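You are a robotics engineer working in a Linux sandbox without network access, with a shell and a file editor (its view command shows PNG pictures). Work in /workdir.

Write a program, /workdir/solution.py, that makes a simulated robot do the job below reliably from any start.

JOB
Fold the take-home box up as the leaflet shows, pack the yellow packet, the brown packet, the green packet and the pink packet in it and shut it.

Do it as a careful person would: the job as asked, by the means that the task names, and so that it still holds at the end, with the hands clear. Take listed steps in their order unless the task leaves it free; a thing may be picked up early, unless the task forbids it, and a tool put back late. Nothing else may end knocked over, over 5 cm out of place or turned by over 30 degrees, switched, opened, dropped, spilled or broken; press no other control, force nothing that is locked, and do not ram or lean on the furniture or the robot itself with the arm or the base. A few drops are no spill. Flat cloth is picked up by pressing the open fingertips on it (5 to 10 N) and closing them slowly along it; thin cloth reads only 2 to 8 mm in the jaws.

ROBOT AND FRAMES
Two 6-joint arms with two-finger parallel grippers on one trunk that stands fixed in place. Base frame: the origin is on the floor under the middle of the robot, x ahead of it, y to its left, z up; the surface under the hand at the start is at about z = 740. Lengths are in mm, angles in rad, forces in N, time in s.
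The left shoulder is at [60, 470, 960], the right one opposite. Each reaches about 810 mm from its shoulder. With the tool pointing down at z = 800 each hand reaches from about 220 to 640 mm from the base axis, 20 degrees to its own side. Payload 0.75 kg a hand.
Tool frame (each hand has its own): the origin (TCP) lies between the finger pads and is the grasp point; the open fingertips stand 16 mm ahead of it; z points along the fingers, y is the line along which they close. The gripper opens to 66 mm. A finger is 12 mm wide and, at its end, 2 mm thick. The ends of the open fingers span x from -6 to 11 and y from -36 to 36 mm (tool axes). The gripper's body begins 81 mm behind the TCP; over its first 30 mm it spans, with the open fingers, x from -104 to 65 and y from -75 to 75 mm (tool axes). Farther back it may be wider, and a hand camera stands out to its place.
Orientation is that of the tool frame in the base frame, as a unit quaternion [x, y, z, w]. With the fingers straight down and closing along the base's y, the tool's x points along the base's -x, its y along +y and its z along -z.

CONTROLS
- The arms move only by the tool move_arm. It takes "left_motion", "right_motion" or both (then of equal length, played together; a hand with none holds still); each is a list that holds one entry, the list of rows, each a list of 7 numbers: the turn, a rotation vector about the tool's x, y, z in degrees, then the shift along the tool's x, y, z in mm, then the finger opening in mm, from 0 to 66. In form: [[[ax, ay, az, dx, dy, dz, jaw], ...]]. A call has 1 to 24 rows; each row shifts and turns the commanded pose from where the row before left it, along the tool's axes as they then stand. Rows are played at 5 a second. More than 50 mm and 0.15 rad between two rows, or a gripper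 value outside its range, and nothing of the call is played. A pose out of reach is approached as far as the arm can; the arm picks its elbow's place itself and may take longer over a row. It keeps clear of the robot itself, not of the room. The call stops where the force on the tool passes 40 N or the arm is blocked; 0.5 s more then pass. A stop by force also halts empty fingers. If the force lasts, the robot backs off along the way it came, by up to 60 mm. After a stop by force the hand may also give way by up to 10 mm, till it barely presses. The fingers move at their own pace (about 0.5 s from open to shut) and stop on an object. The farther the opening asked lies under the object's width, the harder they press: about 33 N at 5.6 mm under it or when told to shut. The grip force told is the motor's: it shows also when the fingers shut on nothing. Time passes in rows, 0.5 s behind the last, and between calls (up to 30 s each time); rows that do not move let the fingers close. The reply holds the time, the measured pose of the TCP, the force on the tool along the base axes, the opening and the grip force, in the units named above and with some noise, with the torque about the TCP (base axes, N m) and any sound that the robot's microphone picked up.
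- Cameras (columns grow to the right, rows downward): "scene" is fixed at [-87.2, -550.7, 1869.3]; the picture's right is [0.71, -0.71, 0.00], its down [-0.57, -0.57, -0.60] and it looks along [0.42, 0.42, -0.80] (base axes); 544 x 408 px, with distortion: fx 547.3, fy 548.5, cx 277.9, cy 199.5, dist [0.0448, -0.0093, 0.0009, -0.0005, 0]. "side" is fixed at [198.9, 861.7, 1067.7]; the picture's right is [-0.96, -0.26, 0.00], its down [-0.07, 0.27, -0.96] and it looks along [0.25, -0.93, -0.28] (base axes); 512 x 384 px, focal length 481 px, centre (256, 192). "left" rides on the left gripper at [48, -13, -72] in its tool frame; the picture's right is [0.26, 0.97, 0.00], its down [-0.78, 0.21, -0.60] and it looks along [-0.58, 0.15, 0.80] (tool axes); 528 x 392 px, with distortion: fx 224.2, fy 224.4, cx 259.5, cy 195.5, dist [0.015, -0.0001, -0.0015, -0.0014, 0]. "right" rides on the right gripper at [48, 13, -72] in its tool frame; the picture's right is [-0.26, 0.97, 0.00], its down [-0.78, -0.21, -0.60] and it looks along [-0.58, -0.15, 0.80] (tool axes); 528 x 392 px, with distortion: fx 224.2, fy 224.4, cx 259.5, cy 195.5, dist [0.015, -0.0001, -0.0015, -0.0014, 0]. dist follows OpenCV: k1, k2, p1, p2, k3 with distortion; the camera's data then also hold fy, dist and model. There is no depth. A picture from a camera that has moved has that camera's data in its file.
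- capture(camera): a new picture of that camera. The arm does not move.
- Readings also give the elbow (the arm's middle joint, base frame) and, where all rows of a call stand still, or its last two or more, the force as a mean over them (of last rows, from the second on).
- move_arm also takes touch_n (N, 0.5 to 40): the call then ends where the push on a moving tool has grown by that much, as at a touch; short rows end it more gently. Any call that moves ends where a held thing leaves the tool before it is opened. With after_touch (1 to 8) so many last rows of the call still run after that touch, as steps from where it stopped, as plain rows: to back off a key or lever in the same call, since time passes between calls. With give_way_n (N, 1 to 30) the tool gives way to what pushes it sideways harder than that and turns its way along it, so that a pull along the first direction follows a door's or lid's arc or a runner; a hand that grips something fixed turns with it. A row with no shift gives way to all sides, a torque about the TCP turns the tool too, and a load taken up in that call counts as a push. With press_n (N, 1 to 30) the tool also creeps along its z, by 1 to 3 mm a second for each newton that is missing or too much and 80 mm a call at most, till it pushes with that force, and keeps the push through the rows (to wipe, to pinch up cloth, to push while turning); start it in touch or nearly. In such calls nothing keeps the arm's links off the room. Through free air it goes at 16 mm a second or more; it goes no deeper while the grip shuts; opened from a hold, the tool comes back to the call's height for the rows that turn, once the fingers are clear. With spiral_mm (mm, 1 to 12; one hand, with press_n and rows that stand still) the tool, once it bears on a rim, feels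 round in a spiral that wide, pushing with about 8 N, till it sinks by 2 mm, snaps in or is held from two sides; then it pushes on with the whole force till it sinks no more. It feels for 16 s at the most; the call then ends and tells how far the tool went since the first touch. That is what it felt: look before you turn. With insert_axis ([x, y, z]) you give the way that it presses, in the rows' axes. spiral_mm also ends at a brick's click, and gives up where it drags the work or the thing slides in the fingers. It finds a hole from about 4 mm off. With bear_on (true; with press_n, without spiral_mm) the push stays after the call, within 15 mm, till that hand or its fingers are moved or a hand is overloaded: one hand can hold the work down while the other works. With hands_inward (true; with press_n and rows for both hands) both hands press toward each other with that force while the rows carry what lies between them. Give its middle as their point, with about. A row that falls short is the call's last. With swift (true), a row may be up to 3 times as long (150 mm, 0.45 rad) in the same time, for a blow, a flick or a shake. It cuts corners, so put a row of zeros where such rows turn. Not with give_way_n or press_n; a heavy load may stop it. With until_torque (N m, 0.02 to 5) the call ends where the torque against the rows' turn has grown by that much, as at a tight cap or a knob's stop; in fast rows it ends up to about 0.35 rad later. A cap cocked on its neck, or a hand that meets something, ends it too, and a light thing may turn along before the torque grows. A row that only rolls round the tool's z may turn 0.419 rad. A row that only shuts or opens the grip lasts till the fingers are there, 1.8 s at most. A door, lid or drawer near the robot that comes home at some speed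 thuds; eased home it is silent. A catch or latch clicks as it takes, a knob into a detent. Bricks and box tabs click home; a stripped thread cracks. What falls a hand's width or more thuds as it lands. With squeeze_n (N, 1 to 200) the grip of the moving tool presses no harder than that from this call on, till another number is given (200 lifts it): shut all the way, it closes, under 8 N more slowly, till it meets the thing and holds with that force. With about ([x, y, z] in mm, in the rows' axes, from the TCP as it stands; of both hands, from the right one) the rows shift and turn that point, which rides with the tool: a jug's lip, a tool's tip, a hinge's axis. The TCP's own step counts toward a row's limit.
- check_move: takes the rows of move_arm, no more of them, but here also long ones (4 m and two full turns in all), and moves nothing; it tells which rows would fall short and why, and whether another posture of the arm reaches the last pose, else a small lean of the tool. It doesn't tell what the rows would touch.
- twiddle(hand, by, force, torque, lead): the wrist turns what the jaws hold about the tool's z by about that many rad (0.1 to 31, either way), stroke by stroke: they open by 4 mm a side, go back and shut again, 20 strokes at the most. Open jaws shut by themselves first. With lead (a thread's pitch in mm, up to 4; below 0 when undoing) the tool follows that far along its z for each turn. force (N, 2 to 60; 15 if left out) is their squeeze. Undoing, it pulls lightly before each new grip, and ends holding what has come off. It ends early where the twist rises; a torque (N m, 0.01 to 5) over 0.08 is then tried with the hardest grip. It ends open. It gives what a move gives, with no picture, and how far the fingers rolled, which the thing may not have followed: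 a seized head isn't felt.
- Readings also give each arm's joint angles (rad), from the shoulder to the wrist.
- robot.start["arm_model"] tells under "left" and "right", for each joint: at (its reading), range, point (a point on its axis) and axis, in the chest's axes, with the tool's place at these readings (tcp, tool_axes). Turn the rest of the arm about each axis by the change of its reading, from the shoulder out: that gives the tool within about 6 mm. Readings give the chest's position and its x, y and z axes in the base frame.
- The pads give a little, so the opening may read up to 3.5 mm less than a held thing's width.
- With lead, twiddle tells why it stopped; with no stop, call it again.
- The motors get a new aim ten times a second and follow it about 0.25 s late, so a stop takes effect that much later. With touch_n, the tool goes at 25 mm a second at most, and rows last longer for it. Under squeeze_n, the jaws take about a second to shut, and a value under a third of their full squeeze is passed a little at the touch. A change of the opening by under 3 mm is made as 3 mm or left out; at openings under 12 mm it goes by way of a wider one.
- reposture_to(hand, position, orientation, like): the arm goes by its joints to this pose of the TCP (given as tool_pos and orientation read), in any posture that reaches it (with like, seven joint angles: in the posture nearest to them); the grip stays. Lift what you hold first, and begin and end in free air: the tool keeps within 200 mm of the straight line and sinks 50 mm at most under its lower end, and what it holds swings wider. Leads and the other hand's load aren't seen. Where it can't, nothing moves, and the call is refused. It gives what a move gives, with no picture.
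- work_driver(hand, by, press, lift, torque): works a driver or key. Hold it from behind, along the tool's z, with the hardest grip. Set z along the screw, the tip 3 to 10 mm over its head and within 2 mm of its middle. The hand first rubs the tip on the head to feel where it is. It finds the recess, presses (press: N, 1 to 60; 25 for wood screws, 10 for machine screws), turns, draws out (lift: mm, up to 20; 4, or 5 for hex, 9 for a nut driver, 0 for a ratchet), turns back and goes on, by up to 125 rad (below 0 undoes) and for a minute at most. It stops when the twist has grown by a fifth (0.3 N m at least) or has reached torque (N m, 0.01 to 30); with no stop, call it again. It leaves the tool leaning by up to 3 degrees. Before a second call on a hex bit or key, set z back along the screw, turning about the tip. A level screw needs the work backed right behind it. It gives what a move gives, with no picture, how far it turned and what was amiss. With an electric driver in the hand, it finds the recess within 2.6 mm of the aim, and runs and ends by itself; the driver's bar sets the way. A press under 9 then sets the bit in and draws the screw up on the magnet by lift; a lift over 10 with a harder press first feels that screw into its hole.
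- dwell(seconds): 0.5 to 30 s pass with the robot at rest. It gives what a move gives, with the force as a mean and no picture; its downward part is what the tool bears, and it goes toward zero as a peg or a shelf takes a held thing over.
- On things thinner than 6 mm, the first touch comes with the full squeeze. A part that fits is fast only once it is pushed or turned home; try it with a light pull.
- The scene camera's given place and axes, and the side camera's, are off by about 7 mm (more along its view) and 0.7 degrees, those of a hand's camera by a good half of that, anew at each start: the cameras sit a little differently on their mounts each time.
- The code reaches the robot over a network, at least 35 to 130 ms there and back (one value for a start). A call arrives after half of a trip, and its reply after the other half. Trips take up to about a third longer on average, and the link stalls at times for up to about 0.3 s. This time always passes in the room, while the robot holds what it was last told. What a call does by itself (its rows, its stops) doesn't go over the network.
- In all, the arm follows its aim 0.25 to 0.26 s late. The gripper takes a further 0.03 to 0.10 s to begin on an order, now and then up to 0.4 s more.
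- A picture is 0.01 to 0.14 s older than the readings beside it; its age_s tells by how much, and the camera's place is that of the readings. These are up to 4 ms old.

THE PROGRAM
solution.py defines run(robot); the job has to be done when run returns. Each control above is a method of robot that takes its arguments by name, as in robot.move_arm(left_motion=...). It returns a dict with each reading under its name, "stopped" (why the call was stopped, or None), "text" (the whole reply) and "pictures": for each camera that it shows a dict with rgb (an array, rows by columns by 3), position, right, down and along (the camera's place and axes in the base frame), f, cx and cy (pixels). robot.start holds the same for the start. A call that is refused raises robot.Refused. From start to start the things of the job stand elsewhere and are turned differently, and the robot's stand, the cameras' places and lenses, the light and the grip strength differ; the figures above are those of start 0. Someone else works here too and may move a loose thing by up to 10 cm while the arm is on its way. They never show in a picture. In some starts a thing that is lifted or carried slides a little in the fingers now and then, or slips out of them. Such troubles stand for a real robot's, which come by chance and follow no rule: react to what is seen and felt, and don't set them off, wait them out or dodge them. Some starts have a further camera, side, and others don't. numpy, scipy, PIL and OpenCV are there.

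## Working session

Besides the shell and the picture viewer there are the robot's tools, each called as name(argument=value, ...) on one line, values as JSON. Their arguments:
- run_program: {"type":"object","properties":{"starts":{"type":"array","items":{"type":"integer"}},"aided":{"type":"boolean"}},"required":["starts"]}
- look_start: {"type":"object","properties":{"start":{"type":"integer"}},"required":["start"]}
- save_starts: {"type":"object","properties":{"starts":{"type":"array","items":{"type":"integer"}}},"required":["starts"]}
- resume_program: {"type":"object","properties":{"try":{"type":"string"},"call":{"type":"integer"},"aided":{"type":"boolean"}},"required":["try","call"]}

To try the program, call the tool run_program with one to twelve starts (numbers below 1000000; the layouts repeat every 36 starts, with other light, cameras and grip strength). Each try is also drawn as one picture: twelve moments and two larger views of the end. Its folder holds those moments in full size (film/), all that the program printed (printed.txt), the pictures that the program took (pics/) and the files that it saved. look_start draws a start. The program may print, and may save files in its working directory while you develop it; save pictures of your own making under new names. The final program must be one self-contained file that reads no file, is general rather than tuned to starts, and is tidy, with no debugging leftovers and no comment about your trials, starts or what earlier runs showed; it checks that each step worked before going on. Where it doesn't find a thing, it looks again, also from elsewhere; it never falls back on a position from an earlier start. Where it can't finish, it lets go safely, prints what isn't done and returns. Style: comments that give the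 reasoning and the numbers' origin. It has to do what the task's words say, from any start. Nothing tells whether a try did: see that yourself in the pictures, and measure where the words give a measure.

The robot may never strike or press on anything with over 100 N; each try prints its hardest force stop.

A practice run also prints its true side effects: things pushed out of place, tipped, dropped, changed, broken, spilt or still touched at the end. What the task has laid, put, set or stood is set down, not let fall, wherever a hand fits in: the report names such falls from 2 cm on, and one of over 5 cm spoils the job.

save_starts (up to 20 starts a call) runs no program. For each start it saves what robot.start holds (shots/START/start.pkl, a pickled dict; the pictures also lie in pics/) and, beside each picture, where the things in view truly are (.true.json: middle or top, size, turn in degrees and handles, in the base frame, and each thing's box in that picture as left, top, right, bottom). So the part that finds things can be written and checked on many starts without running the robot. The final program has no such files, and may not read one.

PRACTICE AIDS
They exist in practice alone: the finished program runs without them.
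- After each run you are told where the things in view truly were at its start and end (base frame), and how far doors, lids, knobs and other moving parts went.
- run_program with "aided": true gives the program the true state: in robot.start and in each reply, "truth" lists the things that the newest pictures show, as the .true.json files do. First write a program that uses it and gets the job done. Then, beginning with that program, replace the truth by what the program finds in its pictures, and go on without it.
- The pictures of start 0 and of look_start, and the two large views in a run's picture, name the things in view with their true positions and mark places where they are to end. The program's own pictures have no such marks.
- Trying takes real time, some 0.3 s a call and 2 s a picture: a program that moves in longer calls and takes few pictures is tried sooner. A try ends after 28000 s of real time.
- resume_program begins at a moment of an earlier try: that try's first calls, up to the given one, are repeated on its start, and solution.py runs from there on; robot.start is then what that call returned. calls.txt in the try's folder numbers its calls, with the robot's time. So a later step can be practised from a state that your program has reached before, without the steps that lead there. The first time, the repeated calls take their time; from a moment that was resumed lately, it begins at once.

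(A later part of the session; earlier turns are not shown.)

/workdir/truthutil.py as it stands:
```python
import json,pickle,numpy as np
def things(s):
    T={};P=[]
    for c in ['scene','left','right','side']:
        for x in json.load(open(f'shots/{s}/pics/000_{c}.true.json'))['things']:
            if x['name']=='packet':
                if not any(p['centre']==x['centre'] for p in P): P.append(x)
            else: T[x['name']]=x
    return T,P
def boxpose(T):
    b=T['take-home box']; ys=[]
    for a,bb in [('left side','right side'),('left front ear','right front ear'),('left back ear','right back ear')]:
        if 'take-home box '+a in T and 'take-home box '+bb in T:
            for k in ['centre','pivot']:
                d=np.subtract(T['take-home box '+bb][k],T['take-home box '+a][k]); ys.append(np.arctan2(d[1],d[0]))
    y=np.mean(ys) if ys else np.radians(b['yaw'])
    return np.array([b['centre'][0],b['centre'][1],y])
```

```bash
cd /workdir && cat src/9c_lid.py; cat lib.py; cat dev/geo.py; cat b.sh
```

```text
# ----------------------------------------------------------------------- the lid and the packing

BACK = PANELS['back wall'].crease
WALL, LID = PANELS['back wall'].length, PANELS['lid'].length
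PACKING_U = (57, 19, -19, -57)        # four 30 mm packets side by side, with room for the fingertips


def lid_front(swing):
    """With back wall and lid swung by this much in all (the wall goes first): the middle of the
    lid's front crease, the way along the lid to it, and the way that it moves."""
    along, ahead = arc(V, UP, swing)
    return BACK + arc(V, UP, min(swing, 90))[0] * WALL + along * LID, along, ahead


def behind_lid(swing, lap=35):
    """The left hand's shut fingers behind the lid, reaching `lap` mm past its front crease."""
    (front, _, ahead), axes = lid_front(swing), leaning(42, 90)
    along, normal = arc(V, UP, max(62, swing))
    tip = front - ahead * MID - along * lap - normal * TIP_HALF * abs(axes[:, 0] @ normal)
    return Aim(tip, axes, 0, ahead * (1.4 if swing < 90 else 2))


def astride(gape, flap, lean, force=0.0):
    """The right hand over the lid's front crease, one finger on the lid and one on the flap."""
    front, _, down = lid_front(180 - gape)
    along, inward = arc(V, UP, 180 - gape + flap)
    low, closing = front + along * 22 - inward * MID, arc(V, UP, lean)[0]
    jaw = (front - down * MID - low) @ down / (closing @ down)
    return Aim(low + closing * jaw / 2, across(lean), jaw, inward * force + down * 1.5)


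class Packer(Folder):
    def __init__(self, robot):
        super().__init__(robot)
        self.shut = False

    def swing(self):
        return self.box['back wall'] + self.box['lid']

    def raise_lid(self):
        """Lift lid and back wall by the flap until a finger fits behind, then push them upright."""
        left, right = self.left, self.right
        self.rise(left, 110)
        if self.hold(right, 0, 0, leaning(35, -90), 14):
            self.watch(left, 30, 240, 240)
        swing, flap = self.swing(), self.box['flap']
        self.expect('back wall', 19 if swing < 12 else 40, 0, 70)
        self.expect('lid', 1 if swing < 12 else 5, -8, 30)
        self.expect('flap', flap, 30, 100)
        if swing < 12:
            def at(angle):
                along, ahead = arc(V, UP, angle)
                lean = min(angle + flap - 88, 8)    # more would be out of the wrist's reach
                return Aim(BACK + along * (WALL + LID) + arc(V, UP, 90 + lean)[0] * 20, across(lean),
                           push=ahead * 1.3 * (angle > swing))

            start = at(swing)
            self.fly({left: start._replace(tip=start.tip - start.axes[:, 2] * 60, jaw=44)})
            self.go(left, start, step=20, learn=True)
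            self.go(left, start._replace(jaw=0), still=2)
            self.go(left, *[at(angle) for angle in np.linspace(swing, 62, 12)[1:]])
            self.wait(1.5)
            self.go(left, *[at(angle) for angle in (51, 40, 30)], still=0)
            self.go(left, at(30)._replace(jaw=40), still=2)
            self.go(left, at(30).tip - at(30).axes[:, 2] * 45, still=0)
        else:
            self.get_behind_lid(swing)
            self.go(left, *[behind_lid(angle) for angle in np.arange(swing + 2, 111, 6)], behind_lid(110))
            self.wait(2)
            self.go(left, *[behind_lid(angle)._replace(push=NONE) for angle in (95, 80, 70, 60, 50, 42)], still=0)
            self.go(left, behind_lid(42).tip + V * 60, behind_lid(42).tip + V * 75 + UP * 110, still=0)
        self.watch(left, 35, 220, 340)

    def get_behind_lid(self, swing):
        aim = behind_lid(swing)._replace(push=NONE)
        self.fly({self.left: aim._replace(tip=vec(0, aim.tip[1] + 75, max(aim.tip[2] + 70, self.tip(self.left)[2] - 40)))})
        self.go(self.left, aim.tip + V * 55 + UP * 5, aim.tip + V * 10 - UP * 6, step=30, learn=True)

    def pack(self, colour):
        """Lay a packet in the next free slot, and see that it lies there."""
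        self.stand_by(self.left)
        if self.right.holding:
            self.watch(self.right, 25, 0, 240)
        if colour not in self.packets:
            self.seek_packet(colour)
        slot = vec(*self.box.world(vec(PACKING_U[COLOURS.index(colour)], 5, 0))[:2], self.box.pose[2] + 90)

        def choose(pose):
            obstacles = self.obstacles(colour)
            for grasp, take in ways_to_take(self.right, pose, obstacles, plain=True):
                put = way_to_put(self.right, grasp, slot, obstacles, CARD)
                if put:
                    return grasp, take, put
            return None

        if self.carry(colour, choose, CARD):
            self.watch(self.right, 25, 0, 240)
            self.count_packed()
        else:               # too far off or too awkward to go straight in
            self.park(colour, [rectangle(self.box, -125, 125, -115, 300)])

    def count_packed(self):
        """Note which packets the latest views show inside the tray."""
        views = [view for view in self.views if view.camera == 'right']
        self.packed = {}
        for colour in COLOURS:
            pose, share = find_packet(colour, views, self.box.pose, CARD)
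            if share > 0.4 and (abs(self.box.local(packet_points(pose))[:, :2]) < [95, 90]).all():
                self.packed[colour] = vec(*self.box.local(vec(*pose[:2], TABLE))[:2], pose[2] - self.box.pose[2])
                self.packets.pop(colour, None)

    def shut_lid(self):
        """The left hand swings the lid over; the right one tucks the flap in behind the front
        wall and presses the lid home. One hand always keeps the light box from sliding away."""
        left, right = self.left, self.right
        swing, flap = self.swing(), self.box['flap']
        grip = vec(91.5, -40, 35)
        self.rise(right, 95)
        self.fly({right: Aim(grip + UP * 60, leaning(42, -90), 24)})
        self.go(right, grip, step=20, learn=True)
        self.go(right, Aim(grip, jaw=0), still=2)
        self.go(right, Aim(grip, push=-UP * 10))
        right.holding = True
        self.expect('back wall', 88, 30, 100)
        self.expect('lid', 67, 0, 100)
        self.get_behind_lid(swing)
        # Towards the end the fingers slide back on the lid, to leave its front to the other hand.
        self.go(left, *[behind_lid(angle, np.interp(angle, [120, 125, 144], [35, 48, 78]))
                        for angle in np.r_[np.arange(swing + 8, 121, 10), 125, 131, 138, 144] if angle > swing])
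        right.holding = False
        self.go(right, Aim(grip, jaw=14))
        self.go(right, grip + vec(0, -20, 22), grip + vec(0, -90, 45), still=0)
        self.go(left, behind_lid(150, 84), behind_lid(155, 88))
        self.watch(right, 45, -60, 230)
        if self.box['lid'] < 50:
            raise Trouble("the lid didn't fold over")
        flap = self.box['flap']
        start = astride(24, flap, 12)
        self.fly({right: start._replace(tip=start.tip - start.axes[:, 2] * 50 - V * 20, push=NONE)})
        self.go(right, start.tip - start.axes[:, 2] * 15, learn=True)
        self.go(right, start, astride(20, flap, 15), step=8)
        # The left fingertips go down behind the back wall as a stop.
        self.go(left, self.box.local(left.aim.tip) + vec(0, 20, 25), Aim(vec(0, 110, 80), leaning(14, 90), 40), still=0)
        self.go(left, vec(0, 99, 12), step=20, learn=True)
        self.go(left, vec(0, 95, 1), Aim(vec(0, 95, 0), push=-UP * 20), step=5)
        left.holding = True
        self.expect('back wall', 88, 30, 100)
        self.expect('lid', 92, 0, 105)
        self.play({right: self.path(right, *[astride(20 - 3 * t, flap + (100 - flap) * t, 15 + 18 * t, 7.5 * t)
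                                            for t in np.arange(1, 7) / 6]),
                   left: self.braced(left, -V * 6, 6)}, still=2)
        for gape in (15, 13, 11, 9):
            self.go(right, astride(gape, 100, 35, 7.5))
        end = astride(9, 100, 35)
        self.go(right, Aim(end.tip - V * 4, jaw=end.jaw + 8, push=-UP * 2))
        self.go(right, end.tip + vec(0, -10, 25), Aim(vec(0, -66, 95), across(25), 0), still=0)
        self.go(right, vec(0, -66, 47), Aim(vec(0, -66, 46), push=-UP * 10), step=6, still=3)
        pressed = self.tip(right)[2]
        self.rise(right, 100)
        self.rise(left, 110)
        self.watch(right, 45, -40, 250)
        self.shut = pressed < 51 and self.swing() > 175


# ------------------------------------------------------------------------------------- the job

class Job(Packer):
    def __init__(self, robot):
        super().__init__(robot)
        self.tries = Counter()
        self.finely_calibrated = False

    def lies_at(self, goal, edge):
        """Whether the box is near enough to a place, with its near flap's edge fit to prise."""
        off = self.box.pose - goal
        catch = -14 < self.table[0] - (self.box.pose[0] - edge) < 5
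        return abs(off[0]) < 12 and abs(off[1]) < 14 and abs(off[2]) < 5 and not catch

    def next_step(self):
        """The first thing that the latest look shows to be undone: its name and how to do it."""
        box = self.box
        if self.table is None:
            return 'find the things', self.survey
        if not self.locked:
            goal = self.fitting(TRAY_PLACE, 135)
            if not self.finely_calibrated:
                shapes = work_space(box.pose, goal)
                for colour in sorted(self.packets, key=lambda c: self.packets[c][1]):
                    if Plan(shapes).room(self.packets[colour])[0] < 0:
                        return f'move the {colour} packet aside', lambda: self.park(colour, shapes)
                if not self.lies_at(goal, 135):
                    return 'slide the box into reach', lambda: self.drag(goal)
                return 'calibrate the arms', self.get_set
            if box['front wall'] < 5:
                for name in ('far side', 'near side'):
                    if not FLAPS[name].low <= box[name] <= FLAPS[name].high and box[name.replace('side', 'back ear')] < 60:
                        return f'fold the {name} up', lambda: self.raise_flap(name)
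                for name in ('far back ear', 'near back ear', 'far front ear', 'near front ear'):
                    if box[name] < 76:
                        return f'fold the {name} in', lambda: self.fold_ear(name)
            return 'fold the front wall', self.fold_front
        if self.swing() < 5:
            for name in ('far wing', 'near wing', 'flap'):
                if not FLAPS[name].low <= box[name] <= FLAPS[name].high:
                    goal = self.fitting(LID_PLACE, 121)
                    if not self.lies_at(goal, 121):
                        return 'slide the tray into reach', lambda: self.shift(goal)
                    return f'fold the {name} up', lambda: self.raise_flap(name)
        if self.swing() < 32:
            return 'raise the lid', self.raise_lid
        for colour in COLOURS:
            if colour not in self.packed:
                return f'pack the {colour} packet', lambda: self.pack(colour)
        if not self.shut:
            return 'shut the lid', self.shut_lid
        return None

    def get_set(self):
        self.fine_calibration()
        self.finely_calibrated = True

    def withdraw(self):
        """Let go of everything, setting a packet down first, and take the hands out of the way."""
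        for _ in range(3):
            try:
                if self.carrying and self.right.width > 22:
                    arm = self.right
                    self.play({arm: arm.line(arm.aim, arm.aim._replace(tip=vec(*arm.aim.tip[:2], TABLE + 15)), 10)})
                    self.let_go()
                self.carrying = None
                for arm in (self.left, self.right):
                    arm.holding = arm.lifting = False
                    slack = arm.aim._replace(push=NONE, jaw=max(arm.jaw, arm.width + 10 * (arm.width > 1)))
                    self.play({arm: [slack]}, still=2, squeeze_n=200)
                    if arm.aim.tip[2] < TABLE + 200:
                        self.play({arm: arm.line(slack, slack._replace(tip=slack.tip - slack.axes[:, 2] * 50), 25)})
                self.stand_by(self.left, self.right)
                return
            except Trouble as trouble:
                print('While withdrawing:', trouble)

    def work(self):
        while step := self.next_step():
            name, action = step
            self.tries[name] += 1
            if self.tries[name] > 8:
                raise GiveUp(f'could not {name}')
            try:
                action()
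            except Trouble as trouble:
                print(f'Trouble when trying to {name}: {trouble}')
                self.withdraw()
                if self.table:
                    self.look()


def run(robot):
    job = Job(robot)
    try:
        job.work()
        print('The box is folded, packed and shut.')
    except (GiveUp, Trouble, robot.Refused) as reason:
        print(f'Not done: {reason}.')
    job.withdraw()
import glob,pickle,json,time,sys,os
os.environ['OPENBLAS_NUM_THREADS']='1'
for _f in sorted(glob.glob('/workdir/src/*.py')): exec(compile(open(_f).read(),_f,'exec'))
from truthutil import things,boxpose
np.set_printoptions(suppress=True,precision=2,linewidth=200)
def shot(s): return pickle.load(open(f'/workdir/shots/{s}/start.pkl','rb'))
def rgbof(view):
    L=(view.tone+view.white)@np.linalg.inv(np.float32([[1,-0.5,1/3],[0,1,1/3],[-1,-0.5,1/3]]))
    return np.clip(np.exp(L)-6,0,255).astype(np.uint8)
def draw(box,view,z=2,crop=None,label=''):
    im=rgbof(view); im[...,2]=np.where(view.clear<.5,np.maximum(im[...,2],110),im[...,2]); im=cv2.resize(im,None,fx=z,fy=z,interpolation=cv2.INTER_CUBIC)
    if box is not None:
        e=visible_edges(box,view); o,b=edge_offsets(view,e,1.0)
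        for p,k in zip(e.pixels,b): cv2.circle(im,tuple(((p+.5)*z).round().astype(int).tolist()),1,(0,255,0) if k>.5 else (255,255,0) if k>.2 else (255,0,0),-1)
    if crop:
        c=np.clip(((view.pixels(box.world(vec(0,60,0))))*z).astype(int)-np.array(crop)//2,0,np.array(im.shape[1::-1])-crop); im=im[c[1]:c[1]+crop[1],c[0]:c[0]+crop[0]]
    im=np.ascontiguousarray(im if view.camera=='scene' else im[::-1,::-1]); cv2.putText(im,label,(3,14),0,.5,(255,0,0),2); return im
def show(ims,cols,f='/workdir/v/m.png'):
    h=max(i.shape[0] for i in ims); w=max(i.shape[1] for i in ims); W=np.zeros((h*((len(ims)+cols-1)//cols),w*cols,3),np.uint8)
    for k,i in enumerate(ims): W[h*(k//cols):][:i.shape[0],w*(k%cols):][:,:i.shape[1]]=i
    cv2.imwrite(f,W[...,::-1])
from scipy.spatial import cKDTree
def _shell(f,h0,h1,st=5):
    P=[]
    for h in np.linspace(h0,h1,int((h1-h0)/st)+2):
        x0,x1,y0,y1=f(h); X=np.linspace(x0,x1,int((x1-x0)/st)+2); Y=np.linspace(y0,y1,int((y1-y0)/st)+2)
        P+=[(x,y,-h) for x in X for y in Y if h in(h0,h1) or x in(x0,x1) or y in(y0,y1)]
    return np.array(P)
_FING=np.vstack([_shell(lambda h:(-6-.4*h,5+.25*h,.07*h,1.5+.42*h),0,65,3),_shell(lambda h:(-26,26,3,30),62,97)])
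def _body(cy): return {'rail':_shell(lambda h:(-22,22,-75,75),97,123),'cam':_shell(lambda h:(35,65,cy-15,cy+15),75,110),'dummy':_shell(lambda h:(-104,-20,-22,22),115,160),'motor':_shell(lambda h:(-25,25,-35,35),123,216,8)}
_BODY={'left':_body(-13),'right':_body(13)}
def handpts(a,tip,R,jaw,q=None):
    D=dict(_BODY[a.name]); D['f+']=_FING+[0,jaw/2,0]; D['f-']=_FING*[1,-1,1]-[0,jaw/2,0]
    D={k:v@R.T+tip for k,v in D.items()}
    if q is not None:
        P=a.chain(q)[3]; w=tip-R[:,2]*216; d=unit(P[2]-w); n=unit(np.cross(d,UP)); m=np.cross(d,n)
        D['fore']=np.array([w+d*t+30*(n*np.cos(b)+m*np.sin(b)) for t in range(-20,300,12) for b in np.arange(0,6.28,.5)])
    return D
def gap(A,B):
    ka=[k for k,v in A.items() for _ in v]; kb=[k for k,v in B.items() for _ in v]
    d,i=cKDTree(np.vstack(list(B.values()))).query(np.vstack(list(A.values()))); j=d.argmin()
    return round(float(d[j]),1),ka[j],kb[i[j]]
cat dev/arm.py dev/geo.py dev/b2.py dev/$1.py > solution.py
```

```bash
cd /workdir && cat dev/b2.py | head -90; cat truthutil.py; ls runs | tail -5; head -20 runs/047_start20/calls.txt; ls runs/047_start20
```

```text
import pickle
np.set_printoptions(suppress=True, linewidth=200, precision=1)
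SHORT={'left side':'ns','right side':'fs','left front ear':'nfe','right front ear':'ffe','left back ear':'nbe','right back ear':'fbe','front wall':'fw','wall top':'wt','inner wall':'iw','back wall':'bw','lid':'lid','left lid wing':'nw','right lid wing':'fwg','lid flap':'fl'}
U,V=vec(1,0,0),vec(0,1,0); Z0=np.zeros(3)
def tool(lean,az,roll=180): return rz(az)@ry(lean)@np.diag([1.,-1,-1])@rz(roll)
def arc(e,n,th):
    a=np.radians(th); return e*np.cos(a)+n*np.sin(a), -e*np.sin(a)+n*np.cos(a)
def finger(R,out,jaw,xc=0): return R@vec(xc,np.sign(R[:,1]@out)*jaw/2,0)
def bulge(R,out,n,h):
    sg=np.sign(R[:,1]@out)
    return max((R@vec(x,y*sg,-k))@n for k in(0,h) for x in(-5-.4*k,5+.25*k) for y in(.07*k,1.5+.42*k))
def low(R): return 5*np.sign(-R[2,0])*(abs(R[2,0])>.03)
class Rig:
    strict=True
    def __init__(s, robot):
        s.robot=robot; s.L=Arm('left',robot.start); s.R=Arm('right',robot.start); s.n=0; s.ang={}; s.tr=None; s.piv={}; s.fresh=[]; s.pk=[]
    def save(s,name): pickle.dump({k:(v.__dict__ if k in 'LR' else v) for k,v in s.__dict__.items() if k!='robot'},open(name+'.pkl','wb')); print('SAVED',name,'call',s.n)
    def take(s,r):
        s.n+=1
        if 'left_joint angles' in r: s.L.read(r); s.R.read(r); s.t=r['clock']
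        s.fresh=[]; s.pk=[]
        for x in r.get('truth') or []:
            n=x['name'].replace('take-home box','').strip()
            if n in SHORT: s.ang[SHORT[n]]=x['now']; s.fresh.append(SHORT[n]); s.piv[SHORT[n]]=x
            if n=='': s.tr=x
            if n=='packet': s.pk.append(x)
        if 'lid' in s.fresh and 'bw' not in s.fresh and s.tr: x=s.B(np.array(s.piv['lid']['pivot'])); s.ang['bw']=np.degrees(np.arctan2(x[2]-1.5,x[1]-86.5)); s.fresh.append('bw')
        m=[l[:150] for l in r.get('text','').split('\n') if any(w in l for w in('sound','click','thud','heard','reach','stopped in')) and not l.startswith('clock')]
        if m: print('  !!',m[:2])
        return r
    def play(s,paths,still=1,learn=False,**kw):
        g=(99,)
        for i in range(max(len(p) for p in paths.values())):
            H=[handpts(a,*(paths[a][min(i,len(paths[a])-1)][:3] if a in paths else (*a.pose(),a.width))) for a in(s.L,s.R)]
            if np.linalg.norm(H[0]['rail'][0]-H[1]['rail'][0])<330: g=min(g,gap(*H)+(i,))
        if g[0]<10: print('  GAP',g)
        G={a:a.rows(p) for a,p in paths.items()}; n=max(len(g) for g in G.values()); rows={a:[] for a in G}
        for i in range(n):
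            k=max(len(g[i]) for g in G.values() if i<len(g))
            for a,g in G.items():
                x=g[i] if i<len(g) else []
                rows[a]+=x+[[0]*6+[(x or rows[a])[-1][6]]]*(k-len(x))
        for a in G: rows[a]+=[[0]*6+[rows[a][-1][6]]]*still
        for i in range(0,len(rows[a]),24):
            r=s.take(s.robot.move_arm(**{a.name+'_motion':[v[i:i+24]] for a,v in rows.items()},**kw))
            if r['stopped']:
                for a in G: a.resync()
                if s.strict: s.tell('STOP',s.L,s.R); raise SystemExit('stopped')
                return r
        if learn:
            for a in G: a.learn()
        return r
    def path(s,a,pts,step=40):
        out=[]; last=(*a.aim,a.jaw,a.push)
        for p in pts:
            p=tuple(p)+(None,)*(4-len(p))
            out+=a.line(s.W(p[0]),None if p[1] is None else s.Rb@p[1],p[2],step,push=Z0 if p[3] is None else s.Rb@p[3],start=last); last=out[-1]
        return out
    def go(s,a,*pts,step=40,**kw): return s.play({a:s.path(a,pts,step)},**kw)
    def fly(s,a,p,R,jaw=None): return s.play({a:a.swing(s.W(p),s.Rb@R,jaw)},learn=True)
    def wait(s,t): return s.take(s.robot.dwell(seconds=t))
    def snap(s,*c):
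        for x in c: r=s.take(s.robot.capture(camera=x))
        return r
    def W(s,p): return s.Rb@p+s.pb
    def B(s,p): return s.Rb.T@(p-s.pb)
    def at(s,a): p,R=a.pose(); return s.B(p),s.Rb.T@R
    def setbox(s,x,y,yaw): s.pb=vec(x,y,TABLE); s.Rb=rot([0,0,yaw])
    def rebox(s):
        P=s.piv; ys=[np.arctan2(*np.subtract(P[b]['pivot'],P[a]['pivot'])[1::-1]) for a,b in [('ns','fs')] if a in s.fresh and b in s.fresh]
        s.setbox(*s.tr['centre'][:2],ys[0] if ys else np.radians(s.tr['yaw']))
    def tell(s,tag,*arms):
        print('%-7s t%.0f'%(tag,s.t),*[f"{a.name[0].upper()}{s.B(a.pose()[0]).round()} d{(s.B(a.pose()[0])-s.B(a.aim[0])).round(1)} F{(s.Rb.T@a.force).round()} w{a.width:.0f}".replace('. ',' ').replace('.]',']') for a in arms],s.tr and 'box %d %d %d %d/%d'%(*s.tr['centre'],s.tr['yaw'],s.tr['tilt']),' '.join(f'{k}={s.ang[k]:.0f}' for k in SHORT.values() if k in s.fresh and abs(s.ang[k])>=1 and k in getattr(s,'show',SHORT.values())))
    def hold(s,a,u,v,R,f=20,jaw=0):
        p=vec(u,v,3)-R[:,0]*low(R)
        s.fly(a,p+UP*80,R,jaw); s.go(a,(p+UP*12,),step=20,learn=True); s.go(a,(p,),(p,R,jaw,-UP*f),step=6); a.holding=True
    def unhold(s,a,h=80):
        a.holding=False; p=s.B(a.aim[0]); s.go(a,(p,),(p+UP*h,),step=25)
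    def prise(s,a,h,o,e,L,R,N=14,T=5.5,top=42):
        off=finger(R,e,66,low(R)); p=o+e*L-UP*1.5-off
        s.fly(a,p+e*8+UP*70,R,66); s.go(a,(p+e*8+UP*10,),step=20,learn=True)
        s.go(a,(p+e*8,R,66,-UP*2),step=5)
        dz=np.clip(s.at(a)[0][2]-p[2]-.5,-2,4); p=p+UP*dz; off=off-UP*dz; hp=h.push.copy(); a.heavy=True
        s.go(a,(p,R,66,-e*5-UP*3),step=3,still=0)
        s.play({a:s.path(a,[(p,R,66,-e*15*k-UP*3) for k in(.6,1)]),h:[(*h.aim,h.jaw,hp+s.Rb@e*N*.55*k) for k in(.6,1)]}); s.tell('load %.1f'%dz,a); a.heavy=False
        P=[]
        for th,t in [(0,-.3),(.5,0),(1,0),(2,.2),(3,.3),(4.5,.4),(6,.5),(8,.6),(10,.7),(14,.8),(18,.9),(22,1),(26,1),(30,1),(34,1),(38,1),(42,1.1)]:
            d,m=arc(e,UP,th*top/42); P.append((o+d*L-m*1.5-off,R,66,-d*np.interp(th,[8,18],[14,N])+m*T*t))
        s.go(a,*P,still=0); s.tell('lifted',a); err=s.at(a)[0]-P[-1][0]
import json,pickle,numpy as np
def things(s):
    T={};P=[]
    for c in ['scene','left','right','side']:
        for x in json.load(open(f'shots/{s}/pics/000_{c}.true.json'))['things']:
            if x['name']=='packet':
                if not any(p['centre']==x['centre'] for p in P): P.append(x)
            else: T[x['name']]=x
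    return T,P
def boxpose(T):
    b=T['take-home box']; ys=[]
    for a,bb in [('left side','right side'),('left front ear','right front ear'),('left back ear','right back ear')]:
        if 'take-home box '+a in T and 'take-home box '+bb in T:
            for k in ['centre','pivot']:
                d=np.subtract(T['take-home box '+bb][k],T['take-home box '+a][k]); ys.append(np.arctan2(d[1],d[0]))
    y=np.mean(ys) if ys else np.radians(b['yaw'])
    return np.array([b['centre'][0],b['centre'][1],y])
043_start20
044_start20
045_start20
046_start20
047_start20
1 0.1 s capture
2 4.1 s move_arm
3 5.7 s move_arm
4 7.0 s move_arm
5 11.4 s move_arm
6 13.0 s move_arm
7 14.4 s move_arm
8 16.4 s move_arm
9 17.8 s move_arm
10 17.9 s capture
11 19.5 s move_arm
12 21.6 s move_arm
13 23.1 s move_arm
14 24.5 s move_arm
15 27.2 s move_arm
16 28.6 s move_arm
17 29.8 s move_arm
18 31.2 s move_arm
19 32.4 s move_arm
20 36.5 s move_arm
calls.txt
film
film.png
g.pkl
h.pkl
i.pkl
pics
printed.txt
solution.py
```

```bash
cd /workdir && ls runs/047_start20/pics runs/032_start20/pics | head -30; cat runs/047_start20/pics/*.json | head -c 900; df -h /workdir | tail -1; du -sh runs; tail -12 runs/047_start20/printed.txt | cut -c1-250; sed -n '/^def load\|^def resume\|def restore/,$p' dev/b2.py | head -20; tail -20 dev/e19.py
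```

```text
runs/032_start20/pics:
000_left.json
000_left.png
000_right.json
000_right.png
000_scene.json
000_scene.png
000_side.json
000_side.png
001_scene.json
001_scene.png
013_scene.json
013_scene.png
062_scene.json
062_scene.png
102_scene.json
102_scene.png
126_scene.json
126_scene.png
159_scene.json
159_scene.png
161_scene.json
161_scene.png
162_right.json
162_right.png
163_left.json
163_left.png

runs/047_start20/pics:
357_scene.json
{"position": [770.9, 713.5, 1394.6], "right": [-0.8907, 0.4545, 0.0], "down": [0.268, 0.5252, -0.8077], "along": [-0.3671, -0.7194, -0.5897], "f": 519.2, "cx": 277.9, "cy": 199.5, "fy": 520.3, "dist": [0.0448, -0.0093, 0.0009, -0.0005, 0], "model": "radial", "age_s": 0.129}{"position": [770.9, 713.5, 1394.6], "right": [-0.8907, 0.4545, 0.0], "down": [0.268, 0.5252, -0.8077], "along": [-0.3671, -0.7194, -0.5897], "f": 519.2, "cx": 277.9, "cy": 199.5, "fy": 520.3, "dist": [0.0448, -0.0093, 0.0009, -0.0005, 0], "model": "radial", "age_s": 0.114}{"position": [770.9, 713.5, 1394.6], "right": [-0.8907, 0.4545, 0.0], "down": [0.268, 0.5252, -0.8077], "along": [-0.3671, -0.7194, -0.5897], "f": 519.2, "cx": 277.9, "cy": 199.5, "fy": 520.3, "dist": [0.0448, -0.0093, 0.0009, -0.0005, 0], "model": "radial", "age_s": 0.129}{"position": [770.9, 713.5, 1394.6], "right": [-0.8907, 0.4545, 0.0], "down": /dev/vda        252G  2.3G   79G   3% /
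352M	runs
SAVED h call 323
in      t589 L[-1 97  1] d[-1.2  2.2  0.8] F[-1  7 21] w41 R[ -2 -54  81] d[-1.9  6.4  2.1] F[ 0 -2  3] w32 box 392 -67 741 -1/0 bw=87 lid=76 nw=90 fwg=88 fl=96
SAVED i call 324
15      t590 L[-2 97  1] d[-2.1  1.5  0.8] F[-0  7 18] w41 R[ -3 -55  77] d[-2.9  6.6  3.1] F[ 0 -2  3] w32 box 391 -68 741 -1/0 bw=87 lid=78 nw=90 fwg=88 fl=98
13      t591 L[-2 96  1] d[-1.6  1   1.4] F[-1  6 18] w41 R[ -3 -57  71] d[-3   5.5  2.1] F[ 1 -2  2] w32 box 391 -68 741 -1/0 bw=87 lid=80 nw=90 fwg=88 fl=97
11      t592 L[-2 96  1] d[-2   1.2  1.3] F[-1  6 20] w41 R[ -2 -57  66] d[-2.4  5.2  2.7] F[ 0 -3  3] w32 box 391 -68 741 -1/0 bw=87 lid=82 nw=90 fwg=88 fl=97
9       t593 L[-3 96  1] d[-2.8  0.6  1.3] F[-2  7 20] w41 R[ -3 -56  61] d[-2.8  5.9  3.3] F[ 1 -3  3] w35 box 391 -68 741 -1/0 bw=87 lid=84 nw=90 fwg=88 fl=97
eased   t594 L[-3 96  1] d[-2.8  0.6  1.3] F[-1  6 19] w40 R[  1 -65  58] d[0.8 1.2 0.5] F[1 3 4] w41 box 392 -75 741 0/0 bw=86 lid=84 nw=90 fwg=88 fl=90
off     t598 L[-3 96  0] d[-3   1.1  0.4] F[-2  7 21] w40 R[  0 -73  82] d[ 0.4 -1.3 -0.5] F[ 3  2 -3] w42 box 392 -80 741 0/0 bw=86 lid=84 nw=90 fwg=88 fl=90
pressed t602 L[-3 95  1] d[-2.6  0.2  1.4] F[-0  6 22] w40 R[ -2 -65  41] d[-2.5 -2.8 -5.4] F[3 2 5] w0 box 391 -81 741 -1/0 bw=87 lid=95 nw=90 fwg=88 fl=84
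R up    t604 L[-3 95  1] d[-2.8  0.5  0.9] F[ 1  3 25] w40 R[ -0 -71 110] d[-0.2 -0.8 -0.4] F[-0 -1 -4] w0 box 391 -81 741 -1/0 bw=87 lid=95 nw=90 fwg=88 fl=84
later   t622 box 391 -81 741 -1/0 bw=87 lid=95 fwg=88 fl=84
def load(robot,path):
    s=Rig.__new__(Rig); s.__dict__.update(pickle.load(open('/workdir/runs/'+path+'.pkl','rb'))); s.robot=robot
    for k in 'LR': a=Arm.__new__(Arm); a.__dict__.update(s.__dict__[k]); s.__dict__[k]=a
    return s
def fresh(robot,start=20):
    s=Rig(robot); C=pickle.load(open('/workdir/v/cal.pkl','rb'))
    for a in (s.L,s.R): a.cal=C[start,a.name]; a.cal[14]+=2 if a is s.R else -.5; a.aim=a.pose()
    s.setbox(392,44,.0682); s.t=0
    return s
def tv(lean,side=15): return rx(lean)@ry(-side)@np.diag([-1.,1,-1])
def front_up(s,u=0):
    L,R=s.L,s.R; e=-V; o=vec(u,-86.5,1.5)
    for k in range(3):
        s.rebox()
        if s.prise(R,L,o,e,89.7,tv(8),N=10,T=2.5,top=40): break
    else: raise SystemExit('no lift')
    s.tell('prised',R); s.rebox(); Rt=tv(14); off=finger(Rt,e,66)
    s.go(R,(o+e*98+UP*30-off,Rt),(o+e*97+UP*5-off,),step=12); P=[]
    for th in range(10,105,12):
        d,m=arc(e,UP,th); P.append((o+d*89.7-m*1.5-arc(e,UP,max(th,72))[0]*11-off,Rt,66,m*3-d*max(0,(60-th)/12)))
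    s=load(robot,'046_start20/p'); L,R=s.L,s.R; s.show=('bw','lid','nw','fwg','fl')
    Rt=tool(42,-90); p=vec(91.5,-40,35); print(trial(R,[(s.W(p),s.Rb@Rt)]))
    s.fly(R,p+UP*60,Rt,24); s.go(R,(p,),step=20,learn=True); s.go(R,(p,Rt,0),still=2); s.go(R,(p,Rt,0,-UP*10)); R.holding=True; s.tell('held',R)
    p,Rt=hook(42)[:2]; s.fly(L,p+V*60+UP*20,Rt,0); s.go(L,(p+V*10-UP*5,),learn=True)
    s.go(L,*[hook(t) for t in range(50,121,10)]); s.tell('120',L)
    s.go(L,*[hook(t,l) for t,l in[(125,48),(131,60),(138,70),(144,78)]]); s.tell('144',L,R)
    R.holding=False; p=s.B(R.aim[0]); s.go(R,(p,None,14),still=1); s.go(R,(p+vec(0,-20,22),),(p+vec(0,-90,45),)); s.tell('R off',L)
    s.go(L,*[hook(t,l) for t,l in[(150,84),(155,88)]]); s.snap('scene'); s.rebox(); s.tell('155',L); s.save('g')
    if s.ang['lid']<50: return
    p,Rt,j,_=straddle(24,58,12); s.fly(R,p-Rt[:,2]*50-V*20,Rt,j); s.go(R,(p-Rt[:,2]*15,),learn=True); s.go(R,straddle(24,58,12),straddle(20,58,15),step=8); s.tell('R on',R)
    p=s.B(L.aim[0]); Rl=tool(14,90); s.go(L,(p+vec(0,20,25),),(vec(0,110,80),Rl,40)); s.rebox()
    s.go(L,(vec(0,99,12),),step=20,learn=True); s.go(L,(vec(0,95,1),),(vec(0,95,0),Rl,40,-UP*20),step=5); L.holding=True; s.snap('scene'); s.tell('stop',L,R); s.save('h')
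    hp=L.push.copy()
    s.play({R:s.path(R,[straddle(20-k*.5,58+k*7,15+k*3,k*1.6) for k in range(1,7)]),L:[(*L.aim,40,hp-s.Rb@V*k) for k in range(1,7)]},still=2); s.tell('in',L,R); s.save('i')
    for al in(15,13,11,9): s.go(R,straddle(al,100,35,9.6)); s.tell(str(al),L,R)
    s.snap('scene'); p,Rt,j,_=straddle(9,100,35)
    s.go(R,(p-V*4,Rt,j+8,-UP*2)); s.tell('eased',L,R)
    s.go(R,(p+UP*25-V*10,Rt,j+8)); s.wait(2); s.snap('scene'); s.tell('off',L,R)
    Rt=tv(25,10); s.go(R,(vec(0,-62,95),Rt,0)); s.go(R,(vec(0,-62,47),),(vec(0,-62,46),Rt,0,-UP*10),step=6,still=3); s.tell('pressed',L,R)
    s.go(R,(vec(0,-62,50),),(vec(0,-70,110),),step=20); s.tell('R up',L,R); s.unhold(L,100); s.wait(15); s.snap('scene','right'); s.tell('later')
```

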